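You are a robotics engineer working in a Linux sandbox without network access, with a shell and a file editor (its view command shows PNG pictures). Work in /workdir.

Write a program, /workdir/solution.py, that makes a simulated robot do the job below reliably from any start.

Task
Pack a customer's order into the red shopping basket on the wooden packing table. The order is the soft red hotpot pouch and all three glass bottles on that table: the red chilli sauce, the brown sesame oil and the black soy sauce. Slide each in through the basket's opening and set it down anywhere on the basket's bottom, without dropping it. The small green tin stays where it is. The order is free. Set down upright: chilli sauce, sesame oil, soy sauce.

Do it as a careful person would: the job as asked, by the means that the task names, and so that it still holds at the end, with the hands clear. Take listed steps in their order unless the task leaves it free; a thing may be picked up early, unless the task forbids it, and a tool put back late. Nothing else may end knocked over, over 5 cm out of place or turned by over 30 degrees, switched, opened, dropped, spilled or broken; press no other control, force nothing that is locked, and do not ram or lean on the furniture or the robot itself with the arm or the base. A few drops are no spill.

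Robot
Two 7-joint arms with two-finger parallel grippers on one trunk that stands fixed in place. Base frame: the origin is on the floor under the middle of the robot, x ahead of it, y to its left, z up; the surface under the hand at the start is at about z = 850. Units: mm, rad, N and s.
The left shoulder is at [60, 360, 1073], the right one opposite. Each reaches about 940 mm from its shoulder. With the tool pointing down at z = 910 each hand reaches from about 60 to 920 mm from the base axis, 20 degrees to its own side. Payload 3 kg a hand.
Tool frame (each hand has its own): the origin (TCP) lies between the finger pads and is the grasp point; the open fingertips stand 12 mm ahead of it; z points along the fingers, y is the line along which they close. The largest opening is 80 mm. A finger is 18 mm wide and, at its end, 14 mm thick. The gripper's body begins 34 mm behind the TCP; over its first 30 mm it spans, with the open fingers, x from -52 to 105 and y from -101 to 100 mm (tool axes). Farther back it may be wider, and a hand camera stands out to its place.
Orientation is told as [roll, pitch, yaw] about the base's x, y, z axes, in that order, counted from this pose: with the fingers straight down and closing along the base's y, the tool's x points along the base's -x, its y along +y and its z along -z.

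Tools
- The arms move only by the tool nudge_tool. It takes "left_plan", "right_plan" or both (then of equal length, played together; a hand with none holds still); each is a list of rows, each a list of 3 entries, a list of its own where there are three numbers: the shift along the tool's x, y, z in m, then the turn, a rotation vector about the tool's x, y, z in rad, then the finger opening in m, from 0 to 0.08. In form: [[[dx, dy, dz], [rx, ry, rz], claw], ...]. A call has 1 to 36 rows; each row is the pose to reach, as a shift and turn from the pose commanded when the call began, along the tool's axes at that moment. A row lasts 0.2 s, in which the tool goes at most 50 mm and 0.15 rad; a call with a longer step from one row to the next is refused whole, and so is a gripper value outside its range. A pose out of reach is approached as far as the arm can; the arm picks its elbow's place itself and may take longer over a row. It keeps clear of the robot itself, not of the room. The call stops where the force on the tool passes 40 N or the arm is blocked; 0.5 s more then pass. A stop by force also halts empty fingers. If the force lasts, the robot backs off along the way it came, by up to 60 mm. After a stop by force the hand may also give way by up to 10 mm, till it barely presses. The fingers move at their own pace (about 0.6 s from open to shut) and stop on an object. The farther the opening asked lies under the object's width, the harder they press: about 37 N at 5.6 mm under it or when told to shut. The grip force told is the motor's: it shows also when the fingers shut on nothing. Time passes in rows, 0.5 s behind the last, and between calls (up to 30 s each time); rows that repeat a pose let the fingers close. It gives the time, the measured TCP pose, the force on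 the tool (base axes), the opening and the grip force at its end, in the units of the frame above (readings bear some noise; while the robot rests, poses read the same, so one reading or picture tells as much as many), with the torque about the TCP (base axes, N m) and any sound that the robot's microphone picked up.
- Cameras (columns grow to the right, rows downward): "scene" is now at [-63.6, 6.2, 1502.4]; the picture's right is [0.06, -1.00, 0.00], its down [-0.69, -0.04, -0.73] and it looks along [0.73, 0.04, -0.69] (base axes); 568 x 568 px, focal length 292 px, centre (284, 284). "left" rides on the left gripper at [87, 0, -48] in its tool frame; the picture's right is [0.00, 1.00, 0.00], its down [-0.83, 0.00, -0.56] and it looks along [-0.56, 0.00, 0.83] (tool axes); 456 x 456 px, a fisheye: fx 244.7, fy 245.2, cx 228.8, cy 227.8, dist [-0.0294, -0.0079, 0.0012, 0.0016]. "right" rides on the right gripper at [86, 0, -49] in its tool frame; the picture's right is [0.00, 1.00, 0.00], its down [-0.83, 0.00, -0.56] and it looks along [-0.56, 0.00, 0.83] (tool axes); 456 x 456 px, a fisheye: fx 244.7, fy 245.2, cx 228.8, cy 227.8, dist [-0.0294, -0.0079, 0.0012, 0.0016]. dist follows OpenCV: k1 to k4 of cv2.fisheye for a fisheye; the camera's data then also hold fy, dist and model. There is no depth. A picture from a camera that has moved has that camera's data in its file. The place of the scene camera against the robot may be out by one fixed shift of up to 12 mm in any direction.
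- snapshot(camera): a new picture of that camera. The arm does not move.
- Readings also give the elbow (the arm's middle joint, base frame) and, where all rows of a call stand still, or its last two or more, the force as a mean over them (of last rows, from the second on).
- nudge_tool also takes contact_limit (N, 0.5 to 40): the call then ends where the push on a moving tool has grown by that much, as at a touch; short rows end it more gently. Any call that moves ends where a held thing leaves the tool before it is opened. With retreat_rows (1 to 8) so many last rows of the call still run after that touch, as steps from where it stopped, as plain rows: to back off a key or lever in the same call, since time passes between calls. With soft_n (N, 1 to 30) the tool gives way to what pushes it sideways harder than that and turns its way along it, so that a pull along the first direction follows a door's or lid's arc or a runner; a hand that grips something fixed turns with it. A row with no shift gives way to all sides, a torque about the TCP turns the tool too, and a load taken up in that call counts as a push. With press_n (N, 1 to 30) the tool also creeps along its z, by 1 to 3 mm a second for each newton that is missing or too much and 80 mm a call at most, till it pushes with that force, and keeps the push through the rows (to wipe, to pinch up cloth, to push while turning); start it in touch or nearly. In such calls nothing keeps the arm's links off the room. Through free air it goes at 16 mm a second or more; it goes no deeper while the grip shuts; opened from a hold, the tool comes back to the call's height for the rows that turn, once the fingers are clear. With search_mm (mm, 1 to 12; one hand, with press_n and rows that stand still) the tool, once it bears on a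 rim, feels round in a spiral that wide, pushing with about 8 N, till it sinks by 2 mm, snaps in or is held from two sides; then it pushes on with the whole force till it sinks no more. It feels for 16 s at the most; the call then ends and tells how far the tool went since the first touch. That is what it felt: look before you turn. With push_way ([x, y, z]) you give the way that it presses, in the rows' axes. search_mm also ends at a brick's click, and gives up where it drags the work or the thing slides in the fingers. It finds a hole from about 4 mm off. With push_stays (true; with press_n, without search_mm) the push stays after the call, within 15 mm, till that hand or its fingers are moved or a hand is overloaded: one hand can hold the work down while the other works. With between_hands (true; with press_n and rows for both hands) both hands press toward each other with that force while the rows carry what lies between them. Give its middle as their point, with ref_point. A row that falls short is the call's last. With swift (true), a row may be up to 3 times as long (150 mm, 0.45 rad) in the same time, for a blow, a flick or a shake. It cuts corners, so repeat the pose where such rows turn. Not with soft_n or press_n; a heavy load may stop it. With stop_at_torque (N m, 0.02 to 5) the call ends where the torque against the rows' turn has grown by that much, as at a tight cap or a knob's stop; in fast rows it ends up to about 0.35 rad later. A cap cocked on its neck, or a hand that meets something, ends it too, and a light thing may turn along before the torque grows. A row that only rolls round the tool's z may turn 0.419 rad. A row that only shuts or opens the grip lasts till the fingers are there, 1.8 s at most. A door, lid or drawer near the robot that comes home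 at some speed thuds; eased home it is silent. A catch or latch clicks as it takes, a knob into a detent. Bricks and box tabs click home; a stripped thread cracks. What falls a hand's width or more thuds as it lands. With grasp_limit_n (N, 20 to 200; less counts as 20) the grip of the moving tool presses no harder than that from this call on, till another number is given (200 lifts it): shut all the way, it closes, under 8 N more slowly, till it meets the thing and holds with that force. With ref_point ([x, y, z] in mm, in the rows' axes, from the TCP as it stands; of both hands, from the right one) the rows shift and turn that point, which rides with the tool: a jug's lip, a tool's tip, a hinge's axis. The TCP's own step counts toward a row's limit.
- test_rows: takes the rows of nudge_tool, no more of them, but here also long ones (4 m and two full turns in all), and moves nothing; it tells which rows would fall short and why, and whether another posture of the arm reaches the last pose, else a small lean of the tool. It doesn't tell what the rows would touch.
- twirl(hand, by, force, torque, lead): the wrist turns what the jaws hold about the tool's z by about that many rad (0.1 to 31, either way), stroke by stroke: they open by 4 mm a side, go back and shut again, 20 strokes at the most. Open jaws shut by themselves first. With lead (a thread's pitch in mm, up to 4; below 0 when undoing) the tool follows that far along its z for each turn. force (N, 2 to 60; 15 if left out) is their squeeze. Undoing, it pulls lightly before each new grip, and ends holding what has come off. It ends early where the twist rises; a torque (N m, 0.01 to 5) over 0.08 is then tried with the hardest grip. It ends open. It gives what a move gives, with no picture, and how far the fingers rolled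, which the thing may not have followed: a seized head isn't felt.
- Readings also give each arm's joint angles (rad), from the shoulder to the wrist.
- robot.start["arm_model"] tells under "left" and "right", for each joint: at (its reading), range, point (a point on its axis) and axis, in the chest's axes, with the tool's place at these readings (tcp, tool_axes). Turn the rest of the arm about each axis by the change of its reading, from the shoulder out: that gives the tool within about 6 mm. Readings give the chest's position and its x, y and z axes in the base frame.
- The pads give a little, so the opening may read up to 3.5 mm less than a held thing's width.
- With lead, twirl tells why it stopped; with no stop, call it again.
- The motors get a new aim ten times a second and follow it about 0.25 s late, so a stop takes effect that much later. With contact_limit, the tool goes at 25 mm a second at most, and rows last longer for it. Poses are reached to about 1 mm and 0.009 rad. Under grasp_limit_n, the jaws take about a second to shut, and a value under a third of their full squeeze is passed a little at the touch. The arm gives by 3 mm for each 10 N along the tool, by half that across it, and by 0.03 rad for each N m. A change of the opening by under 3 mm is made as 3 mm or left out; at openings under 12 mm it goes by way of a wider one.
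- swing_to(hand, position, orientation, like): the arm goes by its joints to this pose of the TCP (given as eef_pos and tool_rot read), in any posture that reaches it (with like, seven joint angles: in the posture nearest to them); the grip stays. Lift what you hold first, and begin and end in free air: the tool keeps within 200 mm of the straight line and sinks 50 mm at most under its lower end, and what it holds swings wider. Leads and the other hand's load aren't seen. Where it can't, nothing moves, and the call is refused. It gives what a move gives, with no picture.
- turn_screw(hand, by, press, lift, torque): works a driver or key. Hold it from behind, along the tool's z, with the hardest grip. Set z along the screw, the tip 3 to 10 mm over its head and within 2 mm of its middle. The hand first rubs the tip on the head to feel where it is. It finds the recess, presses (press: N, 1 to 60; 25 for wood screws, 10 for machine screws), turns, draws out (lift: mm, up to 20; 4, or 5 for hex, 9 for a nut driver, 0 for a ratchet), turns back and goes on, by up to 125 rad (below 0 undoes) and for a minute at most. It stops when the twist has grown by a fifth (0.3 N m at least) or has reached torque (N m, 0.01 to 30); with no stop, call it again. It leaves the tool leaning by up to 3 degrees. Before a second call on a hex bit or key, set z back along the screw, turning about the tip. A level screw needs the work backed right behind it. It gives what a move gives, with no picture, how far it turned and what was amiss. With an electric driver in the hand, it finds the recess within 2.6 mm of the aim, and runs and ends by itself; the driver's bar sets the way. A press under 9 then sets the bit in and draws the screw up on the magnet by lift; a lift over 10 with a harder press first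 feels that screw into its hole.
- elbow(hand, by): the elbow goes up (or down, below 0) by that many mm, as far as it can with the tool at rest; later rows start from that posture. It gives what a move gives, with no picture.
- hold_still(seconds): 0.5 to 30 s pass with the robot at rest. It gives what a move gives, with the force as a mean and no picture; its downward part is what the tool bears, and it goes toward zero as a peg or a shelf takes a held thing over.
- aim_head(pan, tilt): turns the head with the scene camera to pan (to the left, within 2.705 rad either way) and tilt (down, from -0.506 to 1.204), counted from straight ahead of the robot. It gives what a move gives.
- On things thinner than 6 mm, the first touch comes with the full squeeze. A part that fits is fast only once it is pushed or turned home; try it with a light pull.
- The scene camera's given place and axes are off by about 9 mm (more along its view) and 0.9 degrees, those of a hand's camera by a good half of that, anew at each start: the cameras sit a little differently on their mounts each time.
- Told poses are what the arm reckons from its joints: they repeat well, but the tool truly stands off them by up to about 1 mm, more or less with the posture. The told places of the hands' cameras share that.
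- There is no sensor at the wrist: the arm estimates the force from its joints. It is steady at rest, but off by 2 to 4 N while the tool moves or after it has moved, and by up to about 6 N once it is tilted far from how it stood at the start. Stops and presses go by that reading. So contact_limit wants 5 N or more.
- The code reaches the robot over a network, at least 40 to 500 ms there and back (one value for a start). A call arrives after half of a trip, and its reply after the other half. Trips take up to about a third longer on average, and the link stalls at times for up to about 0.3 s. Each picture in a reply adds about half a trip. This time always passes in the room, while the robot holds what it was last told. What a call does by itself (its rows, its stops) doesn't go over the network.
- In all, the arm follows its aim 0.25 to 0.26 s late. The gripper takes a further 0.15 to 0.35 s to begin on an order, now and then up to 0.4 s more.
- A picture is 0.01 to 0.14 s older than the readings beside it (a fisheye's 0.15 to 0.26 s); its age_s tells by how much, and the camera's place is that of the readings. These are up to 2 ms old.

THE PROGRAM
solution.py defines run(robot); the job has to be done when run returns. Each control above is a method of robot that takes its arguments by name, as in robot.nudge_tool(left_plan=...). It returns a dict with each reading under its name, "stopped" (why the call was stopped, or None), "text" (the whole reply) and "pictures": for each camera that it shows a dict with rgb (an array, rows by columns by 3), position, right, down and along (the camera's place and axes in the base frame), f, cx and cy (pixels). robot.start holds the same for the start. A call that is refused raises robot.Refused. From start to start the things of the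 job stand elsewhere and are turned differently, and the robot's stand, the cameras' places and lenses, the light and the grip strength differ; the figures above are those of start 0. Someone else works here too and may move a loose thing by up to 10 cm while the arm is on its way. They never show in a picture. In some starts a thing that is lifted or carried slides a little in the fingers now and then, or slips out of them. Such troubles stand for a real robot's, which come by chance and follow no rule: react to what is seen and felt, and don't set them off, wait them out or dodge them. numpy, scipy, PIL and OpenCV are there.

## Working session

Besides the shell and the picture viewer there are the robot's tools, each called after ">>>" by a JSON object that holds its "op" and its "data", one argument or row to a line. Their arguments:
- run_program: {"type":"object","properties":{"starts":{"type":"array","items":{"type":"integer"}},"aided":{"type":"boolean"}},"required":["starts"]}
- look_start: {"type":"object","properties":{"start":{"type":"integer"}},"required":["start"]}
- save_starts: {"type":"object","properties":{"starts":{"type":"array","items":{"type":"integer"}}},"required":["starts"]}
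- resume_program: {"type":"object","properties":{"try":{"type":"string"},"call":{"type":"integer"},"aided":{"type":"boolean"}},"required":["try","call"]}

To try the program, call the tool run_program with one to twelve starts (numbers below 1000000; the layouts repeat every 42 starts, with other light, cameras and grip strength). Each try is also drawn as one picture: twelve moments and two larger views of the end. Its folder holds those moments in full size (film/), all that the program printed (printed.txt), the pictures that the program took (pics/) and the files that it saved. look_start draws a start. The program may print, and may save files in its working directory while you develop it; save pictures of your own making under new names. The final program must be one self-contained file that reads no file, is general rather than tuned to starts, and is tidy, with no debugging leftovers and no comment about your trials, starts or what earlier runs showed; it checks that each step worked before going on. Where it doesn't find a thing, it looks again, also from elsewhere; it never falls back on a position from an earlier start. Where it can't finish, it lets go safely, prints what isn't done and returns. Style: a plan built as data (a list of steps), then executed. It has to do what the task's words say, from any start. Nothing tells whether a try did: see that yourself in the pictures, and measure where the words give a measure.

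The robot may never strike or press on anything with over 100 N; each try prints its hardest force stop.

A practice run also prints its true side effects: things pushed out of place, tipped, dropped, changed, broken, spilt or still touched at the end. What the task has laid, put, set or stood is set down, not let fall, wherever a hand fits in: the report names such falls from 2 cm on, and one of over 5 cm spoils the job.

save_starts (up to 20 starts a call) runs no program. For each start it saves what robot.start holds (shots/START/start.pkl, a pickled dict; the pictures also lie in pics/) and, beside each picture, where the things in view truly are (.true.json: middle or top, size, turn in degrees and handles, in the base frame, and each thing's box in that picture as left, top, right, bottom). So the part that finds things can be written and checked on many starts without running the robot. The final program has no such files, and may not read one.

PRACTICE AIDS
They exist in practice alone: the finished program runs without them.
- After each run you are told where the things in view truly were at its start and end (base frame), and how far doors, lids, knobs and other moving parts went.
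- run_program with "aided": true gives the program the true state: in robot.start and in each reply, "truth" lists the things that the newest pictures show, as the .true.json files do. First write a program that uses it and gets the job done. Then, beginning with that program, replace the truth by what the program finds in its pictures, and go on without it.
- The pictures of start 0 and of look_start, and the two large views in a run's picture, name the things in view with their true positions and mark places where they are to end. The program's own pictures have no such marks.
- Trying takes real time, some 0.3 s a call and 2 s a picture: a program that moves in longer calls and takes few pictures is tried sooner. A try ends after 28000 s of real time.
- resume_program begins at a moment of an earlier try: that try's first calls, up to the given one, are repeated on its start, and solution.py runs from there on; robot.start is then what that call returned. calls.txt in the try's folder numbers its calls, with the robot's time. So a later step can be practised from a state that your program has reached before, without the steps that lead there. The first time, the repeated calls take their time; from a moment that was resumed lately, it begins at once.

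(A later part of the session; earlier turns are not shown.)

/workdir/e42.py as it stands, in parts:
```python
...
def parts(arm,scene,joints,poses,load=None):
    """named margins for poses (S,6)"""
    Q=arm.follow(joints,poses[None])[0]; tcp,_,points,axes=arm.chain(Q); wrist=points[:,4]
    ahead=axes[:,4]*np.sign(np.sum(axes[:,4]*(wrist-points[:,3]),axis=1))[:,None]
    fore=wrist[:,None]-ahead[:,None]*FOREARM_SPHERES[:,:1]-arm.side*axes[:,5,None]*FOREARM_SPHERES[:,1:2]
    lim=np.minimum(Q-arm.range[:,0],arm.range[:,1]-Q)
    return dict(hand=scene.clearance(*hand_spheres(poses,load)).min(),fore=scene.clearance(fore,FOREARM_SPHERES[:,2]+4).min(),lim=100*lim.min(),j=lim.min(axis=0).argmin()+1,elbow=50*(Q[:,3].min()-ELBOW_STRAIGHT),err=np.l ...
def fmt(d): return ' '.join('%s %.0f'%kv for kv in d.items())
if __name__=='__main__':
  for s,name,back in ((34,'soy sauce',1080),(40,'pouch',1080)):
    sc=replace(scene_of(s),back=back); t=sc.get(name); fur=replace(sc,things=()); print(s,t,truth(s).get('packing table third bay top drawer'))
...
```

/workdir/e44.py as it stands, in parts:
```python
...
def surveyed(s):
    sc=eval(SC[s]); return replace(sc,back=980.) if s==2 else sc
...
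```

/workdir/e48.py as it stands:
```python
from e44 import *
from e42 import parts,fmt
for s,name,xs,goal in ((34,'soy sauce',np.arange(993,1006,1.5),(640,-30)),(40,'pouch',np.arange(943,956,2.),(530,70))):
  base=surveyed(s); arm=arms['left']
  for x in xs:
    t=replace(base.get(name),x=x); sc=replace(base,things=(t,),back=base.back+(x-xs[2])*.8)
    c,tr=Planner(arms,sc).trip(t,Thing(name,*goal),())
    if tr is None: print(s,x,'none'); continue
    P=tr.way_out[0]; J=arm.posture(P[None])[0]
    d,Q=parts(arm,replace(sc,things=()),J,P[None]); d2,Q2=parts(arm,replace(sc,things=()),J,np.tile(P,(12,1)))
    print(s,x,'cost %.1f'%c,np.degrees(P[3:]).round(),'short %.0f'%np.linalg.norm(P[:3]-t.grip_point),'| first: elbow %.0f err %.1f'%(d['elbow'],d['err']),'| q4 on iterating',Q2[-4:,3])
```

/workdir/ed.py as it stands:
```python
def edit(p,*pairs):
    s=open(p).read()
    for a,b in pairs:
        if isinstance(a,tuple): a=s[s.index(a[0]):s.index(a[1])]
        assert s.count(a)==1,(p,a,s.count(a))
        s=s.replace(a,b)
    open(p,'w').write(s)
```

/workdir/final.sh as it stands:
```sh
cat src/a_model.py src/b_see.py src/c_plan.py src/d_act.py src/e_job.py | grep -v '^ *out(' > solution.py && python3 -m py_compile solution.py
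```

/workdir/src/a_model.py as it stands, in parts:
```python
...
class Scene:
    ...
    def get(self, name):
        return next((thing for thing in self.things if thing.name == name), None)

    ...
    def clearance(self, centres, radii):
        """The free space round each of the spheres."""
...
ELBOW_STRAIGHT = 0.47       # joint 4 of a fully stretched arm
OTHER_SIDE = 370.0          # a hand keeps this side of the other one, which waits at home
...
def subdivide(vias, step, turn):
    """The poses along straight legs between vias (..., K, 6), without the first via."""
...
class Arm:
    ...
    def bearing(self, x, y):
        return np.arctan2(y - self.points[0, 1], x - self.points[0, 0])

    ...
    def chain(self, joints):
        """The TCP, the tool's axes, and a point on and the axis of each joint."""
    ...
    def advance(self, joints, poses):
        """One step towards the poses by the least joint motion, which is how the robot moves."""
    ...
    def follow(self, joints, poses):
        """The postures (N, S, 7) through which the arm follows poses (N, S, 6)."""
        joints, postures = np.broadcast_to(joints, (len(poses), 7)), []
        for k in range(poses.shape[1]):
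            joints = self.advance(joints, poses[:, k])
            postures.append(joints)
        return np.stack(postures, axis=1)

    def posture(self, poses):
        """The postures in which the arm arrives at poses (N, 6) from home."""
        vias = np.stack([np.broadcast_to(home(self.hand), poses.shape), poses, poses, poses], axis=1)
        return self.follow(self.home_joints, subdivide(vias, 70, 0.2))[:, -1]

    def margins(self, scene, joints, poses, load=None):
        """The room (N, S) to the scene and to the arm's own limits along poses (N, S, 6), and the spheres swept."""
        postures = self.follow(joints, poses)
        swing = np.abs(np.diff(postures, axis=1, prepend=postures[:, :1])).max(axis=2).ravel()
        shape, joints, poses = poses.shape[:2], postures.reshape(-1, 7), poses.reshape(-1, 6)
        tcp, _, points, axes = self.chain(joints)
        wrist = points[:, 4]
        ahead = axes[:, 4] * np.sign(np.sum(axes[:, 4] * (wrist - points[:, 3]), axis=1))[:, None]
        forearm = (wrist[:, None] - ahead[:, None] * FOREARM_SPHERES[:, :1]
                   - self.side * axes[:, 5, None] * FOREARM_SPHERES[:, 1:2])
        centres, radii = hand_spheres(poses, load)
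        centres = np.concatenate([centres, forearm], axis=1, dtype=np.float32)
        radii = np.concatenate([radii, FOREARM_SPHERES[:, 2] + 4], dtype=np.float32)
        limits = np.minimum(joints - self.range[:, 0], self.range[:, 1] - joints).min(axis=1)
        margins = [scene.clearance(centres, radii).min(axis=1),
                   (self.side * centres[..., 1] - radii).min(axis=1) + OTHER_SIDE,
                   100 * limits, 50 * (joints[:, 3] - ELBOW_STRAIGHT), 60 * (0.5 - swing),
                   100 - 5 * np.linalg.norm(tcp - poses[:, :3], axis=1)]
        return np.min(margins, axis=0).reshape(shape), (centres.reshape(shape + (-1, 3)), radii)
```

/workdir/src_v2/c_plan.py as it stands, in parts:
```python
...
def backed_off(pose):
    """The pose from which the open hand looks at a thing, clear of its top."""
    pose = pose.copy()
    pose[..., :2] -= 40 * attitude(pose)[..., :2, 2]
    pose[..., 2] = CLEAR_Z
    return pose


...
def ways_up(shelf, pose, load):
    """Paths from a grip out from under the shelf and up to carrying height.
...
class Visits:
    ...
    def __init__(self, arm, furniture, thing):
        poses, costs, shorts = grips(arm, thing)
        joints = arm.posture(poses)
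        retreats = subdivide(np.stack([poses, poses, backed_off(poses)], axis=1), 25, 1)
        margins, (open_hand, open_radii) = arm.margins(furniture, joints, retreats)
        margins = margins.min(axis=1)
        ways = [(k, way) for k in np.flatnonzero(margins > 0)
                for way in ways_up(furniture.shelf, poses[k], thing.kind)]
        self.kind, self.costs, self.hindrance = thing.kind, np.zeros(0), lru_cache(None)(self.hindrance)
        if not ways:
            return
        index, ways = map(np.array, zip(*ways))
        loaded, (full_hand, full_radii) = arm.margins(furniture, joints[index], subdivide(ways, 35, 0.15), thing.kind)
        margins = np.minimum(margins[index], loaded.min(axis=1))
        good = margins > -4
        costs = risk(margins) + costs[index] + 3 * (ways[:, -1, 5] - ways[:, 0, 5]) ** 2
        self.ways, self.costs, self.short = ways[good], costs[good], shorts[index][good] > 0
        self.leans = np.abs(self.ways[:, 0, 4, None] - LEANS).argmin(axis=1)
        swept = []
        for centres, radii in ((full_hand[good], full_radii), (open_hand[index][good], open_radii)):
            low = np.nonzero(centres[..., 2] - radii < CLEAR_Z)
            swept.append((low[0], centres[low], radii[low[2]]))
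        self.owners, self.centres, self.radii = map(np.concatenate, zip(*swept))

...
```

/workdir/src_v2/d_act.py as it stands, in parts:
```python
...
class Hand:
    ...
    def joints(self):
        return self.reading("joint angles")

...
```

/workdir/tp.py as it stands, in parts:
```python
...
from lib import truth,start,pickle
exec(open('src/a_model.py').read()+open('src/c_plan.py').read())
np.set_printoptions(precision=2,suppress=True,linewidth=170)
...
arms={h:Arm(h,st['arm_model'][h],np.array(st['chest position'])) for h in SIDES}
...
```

```bash
cd /workdir && python3 - <<'EOF'
from ed import edit
edit('src/a_model.py',
("""        margins = [scene.clearance(centres, radii).min(axis=1),
                   (self.side * centres[..., 1] - radii).min(axis=1) + OTHER_SIDE,
                   100 * limits, 50 * (joints[:, 3] - ELBOW_STRAIGHT), 60 * (0.5 - swing),
                   100 - 5 * np.linalg.norm(tcp - poses[:, :3], axis=1)]
""","""        reach = 50 * (joints[:, 3] - ELBOW_STRAIGHT) - 4 * np.linalg.norm(tcp - poses[:, :3], axis=1)
        margins = [scene.clearance(centres, radii).min(axis=1),
                   (self.side * centres[..., 1] - radii).min(axis=1) + OTHER_SIDE,
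                   100 * limits, reach, 60 * (0.5 - swing)]
"""))
EOF
python3 e48.py | cut -c1-90; cat o0.txt >/dev/null; (python3 e44.py v $(seq 0 2 41) > o0.txt 2>&1 & python3 e44.py v $(seq 1 2 41) > o1.txt 2>&1; wait); cat o0.txt o1.txt | grep -E '^[0-9]|Error' | sort -n | awk '{printf "%s:c%s t%s l%s s%s %s | ", $1,$6,$8,$10,$12,$14}'; echo; grep -h -E 'short|l63' o0.txt o1.txt
```

```text
34 993.0 cost 7.6 [-4. 63.  0.] short 5 | first: elbow 18 err 0.0 | q4 on iterating [0.83 
34 994.5 none
34 996.0 none
34 997.5 none
34 999.0 none
34 1000.5 none
34 1002.0 none
34 1003.5 none
34 1005.0 none
40 943.0 cost 4.5 [  3.  51. -18.] short 25 | first: elbow 23 err 0.0 | q4 on iterating [0
40 945.0 cost 4.6 [  3.  51. -18.] short 25 | first: elbow 22 err 0.0 | q4 on iterating [0
40 947.0 cost 4.9 [  3.  51. -18.] short 25 | first: elbow 21 err 0.0 | q4 on iterating [0
40 949.0 cost 5.1 [  3.  44. -33.] short 25 | first: elbow 22 err 0.0 | q4 on iterating [0
40 951.0 cost 5.3 [  3.  44. -33.] short 25 | first: elbow 20 err 0.0 | q4 on iterating [0
40 953.0 cost 5.5 [  3.  51. -33.] short 25 | first: elbow 23 err 0.0 | q4 on iterating [0
40 955.0 cost 5.6 [  3.  51. -33.] short 25 | first: elbow 22 err 0.0 | q4 on iterating [0
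0:c20.7 t8 l18 s0 [] | 1:c11.3 t4 l9 s0 [] | 2:c12.2 t4 l9 s0 [] | 3:c14.2 t6 l17 s0 [] | 4:c17.9 t6 l16 s0 [] | 5:c13.2 t5 l10 s0 [] | 6:c13.6 t5 l14 s0 [] | 7:c17.3 t7 l18 s0 [] | 8:c12.8 t5 l15 s0 [] | 9:c15.0 t4 l14 s0 [] | 10:c11.1 t4 l6 s0 [] | 11:c15.2 t6 l17 s0 [] | 12:c16.1 t7 l17 s0 [] | 13:c13.7 t4 l9 s0 [] | 14:c10.9 t4 l13 s0 [] | 15:c10.0 t4 l16 s0 [] | 16:c13.8 t5 l13 s0 [] | 17:c13.0 t5 l17 s0 [] | 18:c15.3 t4 l11 s0 [] | 19:c12.1 t5 l14 s0 [] | 20:c9.8 t4 l16 s0 [] | 21:c12.8 t4 l9 s0 [] | 22:c10.5 t4 l14 s0 [] | 23:c11.1 t4 l9 s0 [] | 24:c11.5 t4 l14 s0 [] | 25:c22.7 t5 l4 s0 [] | 26:c9.5 t4 l18 s0 [] | 27:c14.1 t5 l13 s0 [] | 28:c11.4 t5 l18 s0 [] | 29:c9.4 t4 l17 s0 [] | 30:c13.1 t5 l15 s0 [] | 31:c15.1 t5 l12 s0 [] | 32:c14.5 t5 l9 s0 [] | 33:c12.9 t4 l5 s0 [] | 34:c69.0 t4 l19 s0 ['soy | 35:c11.1 t4 l10 s0 [] | 36:c18.6 t7 l17 s0 [] | 37:c11.0 t4 l8 s0 [] | 38:c14.0 t5 l7 s0 [] | 39:c11.5 t4 l10 s0 [] | 40:c15.3 t5 l16 s0 [] | 41:c10.7 t4 l17 s0 [] | 
    R ses l63 h42>-8 (756,-277) [17 20 16]
    R pou* l44 h0>0 r18>0 (528,-30) [17 23 23] short
    L pou* l51 h3>-0 r-18>0 (530,70) [24 23 21] short
```

```bash
cd /workdir && cp src_v2/a_model.py src/a_model.py && python3 - <<'EOF'
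from ed import edit
edit('src/c_plan.py',
("""        ways = [(k, way) for k in np.flatnonzero(margins > 0)
""","""        reached = np.linalg.norm(arm.chain(joints)[0] - poses[:, :3], axis=1) < 1
        ways = [(k, way) for k in np.flatnonzero(reached & (margins > 0))
"""))
EOF
python3 e48.py | cut -c1-90; (python3 e44.py v $(seq 0 2 41) > o0.txt 2>&1 & python3 e44.py v $(seq 1 2 41) > o1.txt 2>&1; wait); cat o0.txt o1.txt | grep -E '^[0-9]|Error' | sort -n | awk '{printf "%s:c%s t%s l%s s%s %s | ", $1,$6,$8,$10,$12,$14}'; echo; grep -h -E 'short|l63' o0.txt o1.txt
```

```text
34 993.0 cost 3.3 [-4. 63.  0.] short 0 | first: elbow 14 err 0.0 | q4 on iterating [0.74 
34 994.5 cost 3.9 [-4. 63.  0.] short 5 | first: elbow 17 err 0.0 | q4 on iterating [0.8 0
34 996.0 cost 4.2 [-4. 63.  0.] short 5 | first: elbow 16 err 0.0 | q4 on iterating [0.78 
34 997.5 cost 4.2 [-4. 63.  0.] short 5 | first: elbow 14 err 0.0 | q4 on iterating [0.75 
34 999.0 cost 4.5 [-4. 63.  0.] short 5 | first: elbow 13 err 0.0 | q4 on iterating [0.73 
34 1000.5 cost 7.4 [-4. 63.  0.] short 5 | first: elbow 11 err 0.0 | q4 on iterating [0.69
34 1002.0 none
34 1003.5 none
34 1005.0 none
40 943.0 cost 4.4 [ 3. 51.  0.] short 25 | first: elbow 15 err 0.0 | q4 on iterating [0.77
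40 945.0 cost 4.5 [  3.  51. -18.] short 25 | first: elbow 22 err 0.0 | q4 on iterating [0
40 947.0 cost 4.5 [  3.  51. -18.] short 25 | first: elbow 21 err 0.0 | q4 on iterating [0
40 949.0 cost 4.5 [  3.  51. -18.] short 25 | first: elbow 20 err 0.0 | q4 on iterating [0
40 951.0 cost 4.5 [  3.  51. -18.] short 25 | first: elbow 19 err 0.0 | q4 on iterating [0
40 953.0 cost 4.6 [  3.  51. -18.] short 25 | first: elbow 17 err 0.0 | q4 on iterating [0
40 955.0 cost 4.7 [  3.  51. -18.] short 25 | first: elbow 16 err 0.0 | q4 on iterating [0
0:c19.3 t7 l17 s0 [] | 1:c10.7 t4 l13 s0 [] | 2:c11.5 t4 l14 s0 [] | 3:c13.8 t5 l7 s0 [] | 4:c15.7 t5 l9 s0 [] | 5:c11.5 t4 l9 s0 [] | 6:c12.2 t4 l14 s0 [] | 7:c15.8 t6 l9 s0 [] | 8:c12.5 t5 l15 s0 [] | 9:c14.7 t4 l14 s0 [] | 10:c10.3 t4 l13 s0 [] | 11:c13.7 t5 l9 s0 [] | 12:c16.1 t7 l17 s0 [] | 13:c12.5 t5 l15 s1 [] | 14:c10.8 t4 l13 s0 [] | 15:c9.6 t4 l18 s0 [] | 16:c12.9 t4 l8 s0 [] | 17:c11.6 t4 l8 s0 [] | 18:c15.3 t4 l11 s0 [] | 19:c11.7 t5 l14 s0 [] | 20:c9.8 t4 l16 s0 [] | 21:c11.1 t4 l14 s0 [] | 22:c10.5 t4 l14 s0 [] | 23:c9.9 t4 l14 s0 [] | 24:c10.8 t4 l17 s0 [] | 25:c22.7 t5 l4 s0 [] | 26:c9.3 t4 l18 s0 [] | 27:c13.6 t4 l12 s0 [] | 28:c11.3 t5 l18 s0 [] | 29:c9.4 t4 l17 s0 [] | 30:c12.3 t4 l9 s0 [] | 31:c13.6 t4 l9 s0 [] | 32:c13.9 t5 l14 s0 [] | 33:c12.2 t4 l5 s0 [] | 34:c14.9 t5 l15 s0 [] | 35:c10.7 t4 l12 s0 [] | 36:c16.3 t6 l9 s0 [] | 37:c10.3 t4 l13 s0 [] | 38:c12.7 t5 l13 s0 [] | 39:c10.9 t4 l10 s0 [] | 40:c12.9 t4 l13 s0 [] | 41:c10.2 t4 l18 s0 [] | 
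    R chi l63 h46>-6 (842,-240) [26 17 27]
    L soy* l63 h-4>-19 (640,-30) [22 21 18] short
```

```bash
cd /workdir && cat > e49.py <<'EOF'
from e44 import *
from e42 import parts,fmt
base=surveyed(34); arm=arms['left']
for x in (1002,1006):
  t=replace(base.get('soy sauce'),x=x); fur=replace(base,things=(),back=1030+(x-998)*.8)
  for lean in (57,63,69,75):
    for short in (5,):
        b=arm.bearing(t.x,t.y); P=np.r_[t.grip_point-short*np.array([np.cos(b),np.sin(b),0]),b,np.radians(lean),0]
        J=arm.posture(P[None])[0]; Jc=arm.follow(J,np.tile(P,(1,8,1)))[0,-1]
        ret=subdivide(np.array([P,P,backed_off(P)]),25,1); d,Q=parts(arm,fur,J,ret)
        W=np.array(ways_up(fur.shelf,P,t.kind)); m=arm.margins(fur,J,subdivide(W,35,.15),t.kind)[0]; k=m.min(axis=1).argmax()
        d2,Q2=parts(arm,fur,J,subdivide(W,35,.15)[k],t.kind)
        print(x,lean,'q4 %.2f conv %.2f'%(J[3],Jc[3]),'| retreat',fmt(d),Q[:,3],'| up %.0f'%m[k].min(),fmt(d2),Q2[:4,3])
EOF
python3 e49.py
```

```text
1002 57 q4 0.56 conv 0.46 | retreat hand 15 fore 107 lim 40 j 4 elbow 2 err 5 [0.51 0.82 0.91 1.  ] | up -1189 hand 7 fore 140 lim -85 j 4 elbow -61 err 258 [ 0.46  0.43 -0.07 -0.57]
1002 63 q4 0.67 conv 0.65 | retreat hand 31 fore 129 lim 55 j 4 elbow 9 err 7 [0.66 0.93 0.98 1.08] | up -19 hand 7 fore 154 lim 39 j 6 elbow 9 err 24 [0.64 1.14 1.14 1.3 ]
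1002 69 q4 0.67 conv 0.66 | retreat hand 31 fore 147 lim 53 j 2 elbow 10 err 11 [0.66 0.94 1.   1.1 ] | up -30 hand 7 fore 176 lim 35 j 6 elbow 10 err 26 [0.66 1.15 1.15 1.3 ]
1002 75 q4 0.58 conv 0.53 | retreat hand 31 fore 149 lim 42 j 6 elbow 4 err 30 [0.55 0.89 0.93 1.04] | up -215 hand 7 fore 142 lim -33 j 6 elbow 5 err 63 [0.57 1.07 1.06 1.21]
1006 57 q4 0.38 conv 0.39 | retreat hand 15 fore 107 lim 48 j 4 elbow 6 err 7 [0.59 0.71 0.88 0.96] | up 8 hand 13 fore 152 lim 53 j 4 elbow 8 err 11 [0.63 0.96 1.08 1.22]
1006 63 q4 0.56 conv 0.46 | retreat hand 30 fore 129 lim 40 j 4 elbow 2 err 8 [0.51 0.89 0.93 1.04] | up 1 hand 13 fore 158 lim 38 j 4 elbow 1 err 13 [0.49 0.96 1.08 1.22]
1006 69 q4 0.58 conv 0.50 | retreat hand 30 fore 146 lim 43 j 4 elbow 3 err 18 [0.54 0.96 0.95 1.06] | up -284 hand 7 fore 138 lim 43 j 4 elbow 3 err 77 [0.54 1.04 1.08 1.19]
1006 75 q4 0.48 conv 0.46 | retreat hand 30 fore 174 lim -29 j 4 elbow -33 err 36 [ 0.4   0.17 -0.14 -0.18] | up -574 hand 7 fore 107 lim -97 j 4 elbow -67 err 135 [ 0.42  0.2  -0.3  -0.38]
```

```bash
cd /workdir && python3 - <<'EOF'
from ed import edit
edit('src/a_model.py',
("""            joints = self.advance(joints, poses[:, k])
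""","""            joints = self.advance(self.advance(joints, poses[:, k]), poses[:, k])
"""))
EOF
python3 e48.py | cut -c1-72; (python3 e44.py v $(seq 0 2 41) > o0.txt 2>&1 & python3 e44.py v $(seq 1 2 41) > o1.txt 2>&1; wait); cat o0.txt o1.txt | grep -E '^[0-9]|Error' | sort -n | awk '{printf "%s:%s c%s t%s l%s s%s %s | ", $1,$4,$6,$8,$10,$12,$14}'; echo; grep -h -E 'short|l63' o0.txt o1.txt
```

```text
34 993.0 cost 3.0 [-4. 63.  0.] short 0 | first: elbow 14 err 0.0 | q4 o
34 994.5 cost 3.1 [-4. 63.  0.] short 0 | first: elbow 12 err 0.0 | q4 o
34 996.0 cost 3.5 [-4. 63.  0.] short 0 | first: elbow 11 err 0.0 | q4 o
34 997.5 cost 3.9 [-4. 63.  0.] short 5 | first: elbow 14 err 0.0 | q4 o
34 999.0 cost 4.1 [-4. 63.  0.] short 5 | first: elbow 13 err 0.0 | q4 o
34 1000.5 cost 4.3 [-4. 63.  0.] short 5 | first: elbow 11 err 0.0 | q4 
34 1002.0 cost 4.9 [-4. 63.  0.] short 5 | first: elbow 9 err 0.0 | q4 o
34 1003.5 cost 6.2 [-4. 63.  0.] short 5 | first: elbow 7 err 0.0 | q4 o
34 1005.0 cost 11.2 [-4. 63.  0.] short 5 | first: elbow 3 err 0.0 | q4 
40 943.0 cost 4.4 [  3.  51. -18.] short 25 | first: elbow 23 err 0.0 | 
40 945.0 cost 4.4 [  3.  51. -18.] short 25 | first: elbow 22 err 0.0 | 
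40 947.0 cost 4.5 [  3.  51. -18.] short 25 | first: elbow 21 err 0.0 | 
40 949.0 cost 4.5 [  3.  51. -18.] short 25 | first: elbow 20 err 0.0 | 
40 951.0 cost 4.5 [  3.  51. -18.] short 25 | first: elbow 19 err 0.0 | 
40 953.0 cost 4.6 [  3.  51. -18.] short 25 | first: elbow 18 err 0.0 | 
40 955.0 cost 4.7 [  3.  51. -18.] short 25 | first: elbow 16 err 0.0 | 
0:22s c19.5 t7 l17 s0 [] | 1:16s c10.8 t4 l13 s0 [] | 2:20s c11.9 t4 l9 s0 [] | 3:17s c13.8 t5 l7 s0 [] | 4:23s c15.7 t5 l10 s0 [] | 5:18s c11.7 t4 l11 s0 [] | 6:15s c12.9 t5 l14 s0 [] | 7:17s c15.9 t6 l9 s0 [] | 8:15s c12.5 t5 l15 s0 [] | 9:16s c14.7 t4 l14 s0 [] | 10:15s c10.3 t4 l13 s0 [] | 11:16s c13.8 t5 l9 s0 [] | 12:18s c16.1 t7 l17 s0 [] | 13:20s c12.6 t5 l15 s1 [] | 14:22s c10.9 t4 l17 s0 [] | 15:14s c9.7 t4 l18 s0 [] | 16:16s c12.9 t4 l8 s0 [] | 17:15s c12.3 t5 l17 s0 [] | 18:13s c15.3 t4 l11 s0 [] | 19:12s c11.8 t5 l14 s0 [] | 20:16s c9.8 t4 l16 s0 [] | 21:16s c11.6 t4 l14 s0 [] | 22:17s c10.5 t4 l14 s0 [] | 23:13s c10.0 t4 l14 s0 [] | 24:13s c11.2 t4 l14 s0 [] | 25:12s c22.7 t5 l4 s0 [] | 26:16s c9.4 t4 l18 s0 [] | 27:17s c13.7 t4 l12 s0 [] | 28:19s c11.3 t5 l18 s0 [] | 29:14s c9.4 t4 l17 s0 [] | 30:19s c12.3 t4 l9 s0 [] | 31:16s c13.9 t5 l12 s0 [] | 32:18s c13.8 t5 l13 s0 [] | 33:15s c12.4 t4 l17 s0 [] | 34:16s c13.3 t5 l13 s0 [] | 35:15s c10.8 t4 l11 s0 [] | 36:16s c16.3 t6 l11 s0 [] | 37:17s c10.5 t4 l10 s0 [] | 38:14s c12.8 t4 l5 s0 [] | 39:12s c11.0 t4 l10 s0 [] | 40:14s c12.9 t4 l16 s0 [] | 41:13s c10.3 t4 l18 s0 [] | 
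    R chi l63 h46>-6 (842,-240) [26 17 27]
    R ses l63 h59>-12 (740,-327) [26 16 27]
    L soy* l63 h-4>-19 (640,-30) [21 19 13]
```

```bash
cd /workdir && sh final.sh && awk 'length>120{print FILENAME": "FNR}' solution.py; grep -c -E '\bout\(|open\(|pickle|truth' solution.py; diff final_v2.py solution.py; cp solution.py final_v3.py; rm -rf src_v3; cp -r src src_v3
```

```text
0
308c308
<             joints = self.advance(joints, poses[:, k])
---
>             joints = self.advance(self.advance(joints, poses[:, k]), poses[:, k])
774c774,775
<         ways = [(k, way) for k in np.flatnonzero(margins > 0)
---
>         reached = np.linalg.norm(arm.chain(joints)[0] - poses[:, :3], axis=1) < 1
>         ways = [(k, way) for k in np.flatnonzero(reached & (margins > 0))
```

>>> {"op": "run_program", "data": {
  "starts": [202,208,244,2102,2945,4206,12614,42017,84031,210033,420038,840025]
}}

```text
start 202: the program ran to its end; ended at 734 s after 334 calls; force stops 0; side effects: none; picture: runs/025_start202/film.png
truly, at the start (base frame, mm): chilli sauce bottle middle [564.0, 24.0, 975.0], turned -91.0 degrees; basket top [677.0, -304.0, 854.0], turned 34.0 degrees; sesame oil bottle middle [702.0, 260.0, 968.0], turned 175.0 degrees; hotpot base pouch middle [808.0, 50.0, 985.0], turned 0.0 degrees; soy sauce bottle middle [998.0, 295.0, 975.0], turned 22.0 degrees; shopping basket left handle middle [542.0, -393.0, 1084.0], turned to 90.0 degrees (shut 90.0, open -12.0); shopping basket middle [677.0, -304.0, 965.0], turned 34.0 degrees; shopping basket right handle middle [811.0, -213.0, 1084.0], turned to 90.0 degrees (shut 90.0, open -12.0); mint tin middle [628.0, 350.0, 883.0], turned 0.0 degrees; small noodle carton middle [900.0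, 210.0, 1470.0], turned -86.0 degrees
truly, at the end (base frame, mm): chilli sauce bottle middle [807.0, -282.0, 979.0], turned -122.0 degrees; basket top [677.0, -304.0, 854.0], turned 34.0 degrees; sesame oil bottle middle [741.0, -327.0, 971.0], turned 96.0 degrees; hotpot base pouch middle [592.0, -335.0, 988.0]; soy sauce bottle middle [678.0, -235.0, 979.0], turned -12.0 degrees; shopping basket left handle middle [542.0, -393.0, 1084.0], turned to 90.0 degrees (shut 90.0, open -12.0); small cooking wine carton middle [900.0, 490.0, 1470.0], turned -89.0 degrees; small dark soy carton middle [900.0, -350.0, 1470.0], turned -91.0 degrees
truly, parts that move: shopping basket left handle turns from 90 (shut) to -12 (open) degrees: 90 at the start, 90 to 90 on the way, 90 at the end; shopping basket right handle turns from 90 (shut) to -12 (open) degrees: 90 at the start, 90 to 90 on the way, 90 at the end; packing table third bay top drawer slides from 0 (shut) to 336 (open) mm: 0 at the start, 0 to 0 on the way, 0 at the end
Looking again: the basket is not seen where it was.
Looking again: the basket is not seen where it was.

start 208: the program ran to its end; ended at 427 s after 177 calls; force stops 0; side effects: none; picture: runs/025_start208/film.png
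truly, at the start (base frame, mm): chilli sauce bottle middle [680.0, 184.0, 975.0], turned 180.0 degrees; basket top [707.0, -178.0, 854.0], turned 177.0 degrees; sesame oil bottle middle [577.0, 269.0, 968.0], turned -96.0 degrees; hotpot base pouch middle [949.0, 50.0, 985.0], turned 0.0 degrees; soy sauce bottle middle [856.0, 192.0, 975.0], turned -155.0 degrees; shopping basket right handle middle [545.0, -171.0, 1084.0], turned to 90.0 degrees (shut 90.0, open -12.0); shopping basket middle [707.0, -178.0, 965.0], turned 177.0 degrees; shopping basket left handle middle [869.0, -187.0, 1084.0], turned to 90.0 degrees (shut 90.0, open -12.0); mint tin middle [769.0, 350.0, 883.0], turned 0.0 degrees; small noodle carton middle [900.0, 210.0, 1470.0], turned -86.0 degrees; small vinegar carton middle [900.0, -70.0, 1470.0], turned -91.0 degrees; small dark soy carton middle [900.0, -350.0, 1470.0], turned -91.0 degrees
truly, at the end (base frame, mm): chilli sauce bottle middle [743.0, -236.0, 979.0], turned 101.0 degrees; basket top [707.0, -178.0, 854.0], turned 177.0 degrees; sesame oil bottle middle [823.0, -240.0, 971.0], turned -171.0 degrees; hotpot base pouch middle [610.0, -151.0, 988.0]; soy sauce bottle middle [747.0, -125.0, 979.0], turned 167.0 degrees; small cooking wine carton middle [900.0, 490.0, 1470.0], turned -89.0 degrees; small dark soy carton middle [900.0, -350.0, 1470.0], turned -91.0 degrees; shopping basket right handle middle [545.0, -171.0, 1084.0], turned to 90.0 degrees (shut 90.0, open -12.0)
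truly, parts that move: shopping basket right handle turns from 90 (shut) to -12 (open) degrees: 90 at the start, 90 to 90 on the way, 90 at the end; shopping basket left handle turns from 90 (shut) to -12 (open) degrees: 90 at the start, 90 to 90 on the way, 90 at the end; packing table third bay top drawer slides from 0 (shut) to 336 (open) mm: 0 at the start, 0 to 0 on the way, 0 at the end

start 244: the program ran to its end; ended at 433 s after 227 calls; force stops 0; side effects: none; picture: runs/025_start244/film.png
truly, at the start (base frame, mm): chilli sauce bottle middle [564.0, 24.0, 975.0], turned -91.0 degrees; basket top [677.0, -304.0, 854.0], turned 34.0 degrees; sesame oil bottle middle [702.0, 260.0, 968.0], turned 175.0 degrees; hotpot base pouch middle [808.0, 50.0, 985.0], turned 0.0 degrees; soy sauce bottle middle [998.0, 295.0, 975.0], turned 22.0 degrees; shopping basket left handle middle [542.0, -393.0, 1084.0], turned to 90.0 degrees (shut 90.0, open -12.0); shopping basket middle [677.0, -304.0, 965.0], turned 34.0 degrees; shopping basket right handle middle [811.0, -213.0, 1084.0], turned to 90.0 degrees (shut 90.0, open -12.0); mint tin middle [628.0, 350.0, 883.0], turned 0.0 degrees; small noodle carton middle [900.0, 210.0, 1470.0], turned -86.0 degrees; packing table third bay top drawer middle [596.0, -271.0, 706.0], slid to 0.0 (shut 0.0, open 336.0)
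truly, at the end (base frame, mm): chilli sauce bottle middle [809.0, -282.0, 979.0], turned -122.0 degrees; sesame oil bottle middle [743.0, -329.0, 971.0], turned 98.0 degrees; hotpot base pouch middle [606.0, -349.0, 988.0]; soy sauce bottle middle [684.0, -235.0, 979.0], turned -12.0 degrees; shopping basket left handle middle [542.0, -393.0, 1084.0], turned to 90.0 degrees (shut 90.0, open -12.0); small cooking wine carton middle [900.0, 490.0, 1470.0], turned -89.0 degrees; small dark soy carton middle [900.0, -350.0, 1470.0], turned -91.0 degrees
truly, parts that move: shopping basket left handle turns from 90 (shut) to -12 (open) degrees: 90 at the start, 90 to 90 on the way, 90 at the end; shopping basket right handle turns from 90 (shut) to -12 (open) degrees: 90 at the start, 90 to 90 on the way, 90 at the end; packing table third bay top drawer slides from 0 (shut) to 336 (open) mm: 0 at the start, 0 to 0 on the way, 0 at the end

start 2102: the program ran to its end; ended at 406 s after 178 calls; force stops 0; side effects: none; picture: runs/025_start2102/film.png
truly, at the start (base frame, mm): chilli sauce bottle middle [512.0, 71.0, 975.0], turned 0.0 degrees; basket top [634.0, -303.0, 854.0], turned 166.0 degrees; sesame oil bottle middle [607.0, 460.0, 968.0], turned -7.0 degrees; hotpot base pouch middle [675.0, 221.0, 985.0], turned 2.0 degrees; soy sauce bottle middle [708.0, 386.0, 975.0], turned -21.0 degrees; shopping basket right handle middle [477.0, -264.0, 1084.0], turned to 90.0 degrees (shut 90.0, open -12.0); shopping basket middle [634.0, -303.0, 965.0], turned 166.0 degrees; shopping basket left handle middle [791.0, -344.0, 1084.0], turned to 90.0 degrees (shut 90.0, open -12.0); mint tin middle [520.0, 506.0, 883.0], turned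 0.0 degrees; small noodle carton middle [850.0, 310.0, 1470.0], turned -86.0 degrees; packing table third bay top drawer middle [546.0, -171.0, 706.0], slid to 0.0 (shut 0.0, open 336.0)
truly, at the end (base frame, mm): chilli sauce bottle middle [764.0, -277.0, 979.0], turned -37.0 degrees; basket top [634.0, -303.0, 854.0], turned 166.0 degrees; sesame oil bottle middle [530.0, -222.0, 971.0], turned -69.0 degrees; hotpot base pouch middle [700.0, -362.0, 988.0]; soy sauce bottle middle [503.0, -327.0, 979.0], turned -95.0 degrees; shopping basket right handle middle [477.0, -264.0, 1084.0], turned to 90.0 degrees (shut 90.0, open -12.0); small cooking wine carton middle [850.0, 590.0, 1470.0], turned -89.0 degrees; small noodle carton middle [850.0, 310.0, 1470.0], turned -86.0 degrees; shopping basket left handle middle [791.0, -344.0, 1084.0], turned to 90.0 degrees (shut 90.0, open -12.0); small dark soy carton middle [850.0, -250.0, 1470.0], turned -91.0 degrees
truly, parts that move: shopping basket right handle turns from 90 (shut) to -12 (open) degrees: 90 at the start, 90 to 90 on the way, 90 at the end; shopping basket left handle turns from 90 (shut) to -12 (open) degrees: 90 at the start, 90 to 90 on the way, 90 at the end; packing table third bay top drawer slides from 0 (shut) to 336 (open) mm: 0 at the start, 0 to 0 on the way, 0 at the end

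start 2945: the program ran to its end; ended at 382 s after 175 calls; force stops 0; side effects: none; picture: runs/025_start2945/film.png
truly, at the start (base frame, mm): chilli sauce bottle middle [570.0, 128.0, 975.0], turned 0.0 degrees; basket top [716.0, -242.0, 854.0], turned 83.0 degrees; sesame oil bottle middle [490.0, 361.0, 968.0], turned -172.0 degrees; hotpot base pouch middle [783.0, 187.0, 985.0], turned -179.0 degrees; soy sauce bottle middle [623.0, 232.0, 975.0], turned -163.0 degrees; shopping basket right handle middle [734.0, -81.0, 1084.0], turned to 90.0 degrees (shut 90.0, open -12.0); shopping basket left handle middle [696.0, -403.0, 1084.0], turned to 90.0 degrees (shut 90.0, open -12.0); shopping basket middle [716.0, -242.0, 965.0], turned 83.0 degrees; mint tin middle [570.0, 428.0, 883.0], turned 0.0 degrees; small noodle carton middle [900.0, 360.0, 1470.0], turned -86.0 degrees; small dark soy carton middle [900.0, -200.0, 1470.0], turned -91.0 degrees; small vinegar carton middle [900.0, 80.0, 1470.0], turned -91.0 degrees
truly, at the end (base frame, mm): chilli sauce bottle middle [776.0, -209.0, 979.0], turned -31.0 degrees; basket top [716.0, -242.0, 854.0], turned 83.0 degrees; sesame oil bottle middle [673.0, -114.0, 971.0], turned 120.0 degrees; hotpot base pouch middle [706.0, -365.0, 988.0]; soy sauce bottle middle [783.0, -133.0, 979.0], turned 161.0 degrees; shopping basket left handle middle [696.0, -403.0, 1084.0], turned to 90.0 degrees (shut 90.0, open -12.0); small cooking wine carton middle [900.0, 640.0, 1470.0], turned -89.0 degrees; small noodle carton middle [900.0, 360.0, 1470.0], turned -86.0 degrees
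truly, parts that move: shopping basket right handle turns from 90 (shut) to -12 (open) degrees: 90 at the start, 90 to 90 on the way, 90 at the end; shopping basket left handle turns from 90 (shut) to -12 (open) degrees: 90 at the start, 90 to 90 on the way, 90 at the end; packing table third bay top drawer slides from 0 (shut) to 336 (open) mm: 0 at the start, 0 to 0 on the way, 0 at the end

start 4206: the program ran to its end; ended at 444 s after 215 calls; force stops 0; side effects: none; picture: runs/025_start4206/film.png
truly, at the start (base frame, mm): chilli sauce bottle middle [747.0, 200.0, 975.0], turned 0.0 degrees; basket top [755.0, -113.0, 854.0], turned 113.0 degrees; sesame oil bottle middle [622.0, 533.0, 968.0], turned 3.0 degrees; hotpot base pouch middle [938.0, 224.0, 985.0], turned 178.0 degrees; soy sauce bottle middle [882.0, 402.0, 975.0], turned 106.0 degrees; shopping basket right handle middle [691.0, 36.0, 1084.0], turned to 90.0 degrees (shut 90.0, open -12.0); shopping basket middle [755.0, -113.0, 965.0], turned 113.0 degrees; shopping basket left handle middle [817.0, -263.0, 1084.0], turned to 90.0 degrees (shut 90.0, open -12.0); mint tin middle [747.0, 500.0, 883.0], turned 0.0 degrees
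truly, at the end (base frame, mm): chilli sauce bottle middle [761.0, 21.0, 979.0], turned -13.0 degrees; basket top [755.0, -113.0, 854.0], turned 113.0 degrees; sesame oil bottle middle [656.0, -24.0, 971.0], turned -47.0 degrees; hotpot base pouch middle [810.0, -217.0, 988.0]; soy sauce bottle middle [687.0, -94.0, 979.0], turned 83.0 degrees
truly, parts that move: shopping basket right handle turns from 90 (shut) to -12 (open) degrees: 90 at the start, 90 to 90 on the way, 90 at the end; shopping basket left handle turns from 90 (shut) to -12 (open) degrees: 90 at the start, 90 to 90 on the way, 90 at the end; packing table third bay top drawer slides from 0 (shut) to 336 (open) mm: 0 at the start, 0 to 0 on the way, 0 at the end

start 12614: the program ran to its end; ended at 343 s after 178 calls; force stops 0; side effects: none; picture: runs/025_start12614/film.png
truly, at the start (base frame, mm): chilli sauce bottle middle [501.0, 340.0, 975.0], turned -89.0 degrees; basket top [670.0, -62.0, 854.0], turned 77.0 degrees; sesame oil bottle middle [500.0, 267.0, 968.0], turned -88.0 degrees; hotpot base pouch middle [650.0, 312.0, 985.0], turned -91.0 degrees; soy sauce bottle middle [743.0, 470.0, 975.0], turned 89.0 degrees; shopping basket left handle middle [632.0, -219.0, 1084.0], turned to 90.0 degrees (shut 90.0, open -12.0); shopping basket middle [670.0, -62.0, 965.0], turned 77.0 degrees; shopping basket right handle middle [706.0, 96.0, 1084.0], turned to 90.0 degrees (shut 90.0, open -12.0); mint tin middle [520.0, 579.0, 883.0], turned 0.0 degrees; small vinegar carton middle [850.0, 30.0, 1470.0], turned -91.0 degrees; small dark soy carton middle [850.0, -250.0, 1470.0], turned -91.0 degrees
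truly, at the end (base frame, mm): chilli sauce bottle middle [698.0, -195.0, 979.0], turned -171.0 degrees; basket top [670.0, -62.0, 854.0], turned 77.0 degrees; sesame oil bottle middle [719.0, -117.0, 971.0], turned -112.0 degrees; hotpot base pouch middle [689.0, 46.0, 988.0]; soy sauce bottle middle [589.0, -168.0, 979.0], turned 34.0 degrees; small cooking wine carton middle [850.0, 590.0, 1470.0], turned -89.0 degrees; small noodle carton middle [850.0, 310.0, 1470.0], turned -86.0 degrees; shopping basket left handle middle [632.0, -219.0, 1084.0], turned to 90.0 degrees (shut 90.0, open -12.0); small dark soy carton middle [850.0, -250.0, 1470.0], turned -91.0 degrees
truly, parts that move: shopping basket left handle turns from 90 (shut) to -12 (open) degrees: 90 at the start, 90 to 90 on the way, 90 at the end; shopping basket right handle turns from 90 (shut) to -12 (open) degrees: 90 at the start, 90 to 90 on the way, 90 at the end; packing table third bay top drawer slides from 0 (shut) to 336 (open) mm: 0 at the start, 0 to 0 on the way, 0 at the end

start 42017: the program ran to its end; ended at 407 s after 200 calls; force stops 0; side effects: none; picture: runs/025_start42017/film.png
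truly, at the start (base frame, mm): chilli sauce bottle middle [515.0, 144.0, 975.0], turned -2.0 degrees; basket top [619.0, -248.0, 854.0], turned 52.0 degrees; sesame oil bottle middle [653.0, 288.0, 968.0], turned -5.0 degrees; hotpot base pouch middle [842.0, 354.0, 985.0], turned 0.0 degrees; soy sauce bottle middle [755.0, 183.0, 975.0], turned 21.0 degrees; shopping basket left handle middle [519.0, -375.0, 1084.0], turned to 90.0 degrees (shut 90.0, open -12.0); shopping basket middle [619.0, -248.0, 965.0], turned 52.0 degrees; shopping basket right handle middle [717.0, -119.0, 1084.0], turned to 90.0 degrees (shut 90.0, open -12.0); mint tin middle [709.0, 450.0, 883.0], turned 0.0 degrees; packing table third bay top drawer middle [596.0, -171.0, 706.0], slid to 0.0 (shut 0.0, open 336.0); small noodle carton middle [900.0, 310.0, 1470.0], turned -86.0 degrees
truly, at the end (base frame, mm): chilli sauce bottle middle [500.0, -307.0, 979.0], turned -43.0 degrees; basket top [619.0, -248.0, 854.0], turned 52.0 degrees; sesame oil bottle middle [640.0, -313.0, 971.0], turned -66.0 degrees; hotpot base pouch middle [702.0, -169.0, 988.0]; soy sauce bottle middle [588.0, -376.0, 979.0], turned -33.0 degrees; shopping basket left handle middle [519.0, -375.0, 1084.0], turned to 90.0 degrees (shut 90.0, open -12.0); small cooking wine carton middle [900.0, 590.0, 1470.0], turned -89.0 degrees
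truly, parts that move: shopping basket left handle turns from 90 (shut) to -12 (open) degrees: 90 at the start, 90 to 90 on the way, 90 at the end; shopping basket right handle turns from 90 (shut) to -12 (open) degrees: 90 at the start, 90 to 90 on the way, 90 at the end; packing table third bay top drawer slides from 0 (shut) to 336 (open) mm: 0 at the start, 0 to 0 on the way, 0 at the end

start 84031: the program ran to its end; ended at 379 s after 179 calls; force stops 0; side effects: none; picture: runs/025_start84031/film.png
truly, at the start (base frame, mm): chilli sauce bottle middle [650.0, 247.0, 975.0], turned -1.0 degrees; basket top [677.0, -322.0, 854.0], turned 163.0 degrees; sesame oil bottle middle [793.0, 270.0, 968.0], turned 79.0 degrees; hotpot base pouch middle [801.0, 138.0, 985.0], turned 180.0 degrees; soy sauce bottle middle [871.0, 381.0, 975.0], turned 75.0 degrees; shopping basket right handle middle [522.0, -276.0, 1084.0], turned to 90.0 degrees (shut 90.0, open -12.0); shopping basket middle [677.0, -322.0, 965.0], turned 163.0 degrees; shopping basket left handle middle [831.0, -370.0, 1084.0], turned to 90.0 degrees (shut 90.0, open -12.0); mint tin middle [563.0, 450.0, 883.0], turned 0.0 degrees; small dark soy carton middle [850.0, -250.0, 1470.0], turned -91.0 degrees; small noodle carton middle [850.0, 310.0, 1470.0], turned -86.0 degrees
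truly, at the end (base frame, mm): chilli sauce bottle middle [623.0, -364.0, 979.0], turned -111.0 degrees; basket top [677.0, -322.0, 854.0], turned 163.0 degrees; sesame oil bottle middle [580.0, -234.0, 971.0], turned 52.0 degrees; hotpot base pouch middle [774.0, -363.0, 988.0]; soy sauce bottle middle [655.0, -257.0, 979.0], turned -2.0 degrees; shopping basket right handle middle [522.0, -276.0, 1084.0], turned to 90.0 degrees (shut 90.0, open -12.0); small cooking wine carton middle [850.0, 590.0, 1470.0], turned -89.0 degrees; small noodle carton middle [850.0, 310.0, 1470.0], turned -86.0 degrees; small dark soy carton middle [850.0, -250.0, 1470.0], turned -91.0 degrees
truly, parts that move: shopping basket right handle turns from 90 (shut) to -12 (open) degrees: 90 at the start, 90 to 90 on the way, 90 at the end; shopping basket left handle turns from 90 (shut) to -12 (open) degrees: 90 at the start, 90 to 90 on the way, 90 at the end; packing table third bay top drawer slides from 0 (shut) to 336 (open) mm: 0 at the start, 0 to 0 on the way, 0 at the end

start 210033: the program ran to its end; ended at 413 s after 202 calls; force stops 0; side effects: none; picture: runs/025_start210033/film.png
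truly, at the start (base frame, mm): chilli sauce bottle middle [487.0, 248.0, 975.0], turned 179.0 degrees; basket top [695.0, -129.0, 854.0], turned 160.0 degrees; sesame oil bottle middle [569.0, 489.0, 968.0], turned -91.0 degrees; hotpot base pouch middle [831.0, 308.0, 985.0], turned -90.0 degrees; soy sauce bottle middle [770.0, 480.0, 975.0], turned -15.0 degrees; shopping basket right handle middle [543.0, -75.0, 1084.0], turned to 90.0 degrees (shut 90.0, open -12.0); shopping basket middle [695.0, -129.0, 965.0], turned 160.0 degrees; shopping basket left handle middle [847.0, -185.0, 1084.0], turned to 90.0 degrees (shut 90.0, open -12.0); mint tin middle [570.0, 583.0, 883.0], turned 0.0 degrees; small vinegar carton middle [900.0, 30.0, 1470.0], turned -91.0 degrees
truly, at the end (base frame, mm): chilli sauce bottle middle [639.0, -168.0, 979.0], turned 127.0 degrees; sesame oil bottle middle [564.0, -145.0, 971.0], turned -150.0 degrees; hotpot base pouch middle [771.0, -118.0, 988.0]; soy sauce bottle middle [600.0, -35.0, 979.0], turned -60.0 degrees; small cooking wine carton middle [900.0, 590.0, 1470.0], turned -89.0 degrees
truly, parts that move: shopping basket right handle turns from 90 (shut) to -12 (open) degrees: 90 at the start, 90 to 90 on the way, 90 at the end; shopping basket left handle turns from 90 (shut) to -12 (open) degrees: 90 at the start, 90 to 90 on the way, 90 at the end; packing table third bay top drawer slides from 0 (shut) to 336 (open) mm: 0 at the start, 0 to 0 on the way, 0 at the end

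start 420038: the program ran to its end; ended at 400 s after 175 calls; force stops 0; side effects: none; picture: runs/025_start420038/film.png
truly, at the start (base frame, mm): chilli sauce bottle middle [526.0, 144.0, 975.0], turned -89.0 degrees; basket top [744.0, -173.0, 854.0], turned 34.0 degrees; sesame oil bottle middle [587.0, 276.0, 968.0], turned 97.0 degrees; hotpot base pouch middle [782.0, 179.0, 985.0], turned -1.0 degrees; soy sauce bottle middle [833.0, 334.0, 975.0], turned 20.0 degrees; shopping basket left handle middle [609.0, -262.0, 1084.0], turned to 90.0 degrees (shut 90.0, open -12.0); shopping basket middle [744.0, -173.0, 965.0], turned 34.0 degrees; mint tin middle [588.0, 500.0, 883.0], turned 0.0 degrees; shopping basket right handle middle [878.0, -82.0, 1084.0], turned to 90.0 degrees (shut 90.0, open -12.0); small dark soy carton middle [950.0, -200.0, 1470.0], turned -91.0 degrees
truly, at the end (base frame, mm): chilli sauce bottle middle [876.0, -151.0, 979.0], turned -121.0 degrees; sesame oil bottle middle [808.0, -196.0, 971.0], turned 11.0 degrees; hotpot base pouch middle [641.0, -236.0, 987.0]; soy sauce bottle middle [814.0, -60.0, 979.0], turned 7.0 degrees; shopping basket left handle middle [609.0, -262.0, 1084.0], turned to 90.0 degrees (shut 90.0, open -12.0)
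truly, parts that move: shopping basket left handle turns from 90 (shut) to -12 (open) degrees: 90 at the start, 90 to 90 on the way, 90 at the end; shopping basket right handle turns from 90 (shut) to -12 (open) degrees: 90 at the start, 90 to 90 on the way, 90 at the end; packing table third bay top drawer slides from 0 (shut) to 336 (open) mm: 0 at the start, 0 to 0 on the way, 0 at the end

start 840025: the program ran to its end; ended at 449 s after 213 calls; force stops 0; side effects: none; picture: runs/025_start840025/film.png
truly, at the start (base frame, mm): chilli sauce bottle middle [605.0, -61.0, 975.0], turned 92.0 degrees; sesame oil bottle middle [547.0, 384.0, 968.0], turned 94.0 degrees; hotpot base pouch middle [865.0, 150.0, 985.0], turned 0.0 degrees; soy sauce bottle middle [777.0, 402.0, 975.0], turned 162.0 degrees; shopping basket left handle middle [804.0, -332.0, 1084.0], turned to 90.0 degrees (shut 90.0, open -12.0); shopping basket middle [805.0, -170.0, 965.0], turned 90.0 degrees; shopping basket right handle middle [804.0, -8.0, 1084.0], turned to 90.0 degrees (shut 90.0, open -12.0); mint tin middle [685.0, 450.0, 883.0], turned 0.0 degrees; small dark soy carton middle [900.0, -250.0, 1470.0], turned -91.0 degrees; small noodle carton middle [900.0, 310.0, 1470.0], turned -86.0 degrees
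truly, at the end (base frame, mm): chilli sauce bottle middle [859.0, -129.0, 979.0], turned 80.0 degrees; basket top [805.0, -170.0, 854.0], turned 90.0 degrees; sesame oil bottle middle [861.0, -51.0, 971.0], turned 65.0 degrees; hotpot base pouch middle [753.0, -269.0, 988.0]; soy sauce bottle middle [747.0, -53.0, 979.0], turned 127.0 degrees; small cooking wine carton middle [900.0, 590.0, 1470.0], turned -89.0 degrees
truly, parts that move: shopping basket left handle turns from 90 (shut) to -12 (open) degrees: 90 at the start, 90 to 90 on the way, 90 at the end; shopping basket right handle turns from 90 (shut) to -12 (open) degrees: 90 at the start, 90 to 90 on the way, 90 at the end; packing table third bay top drawer slides from 0 (shut) to 336 (open) mm: 0 at the start, 0 to 0 on the way, 0 at the end
```

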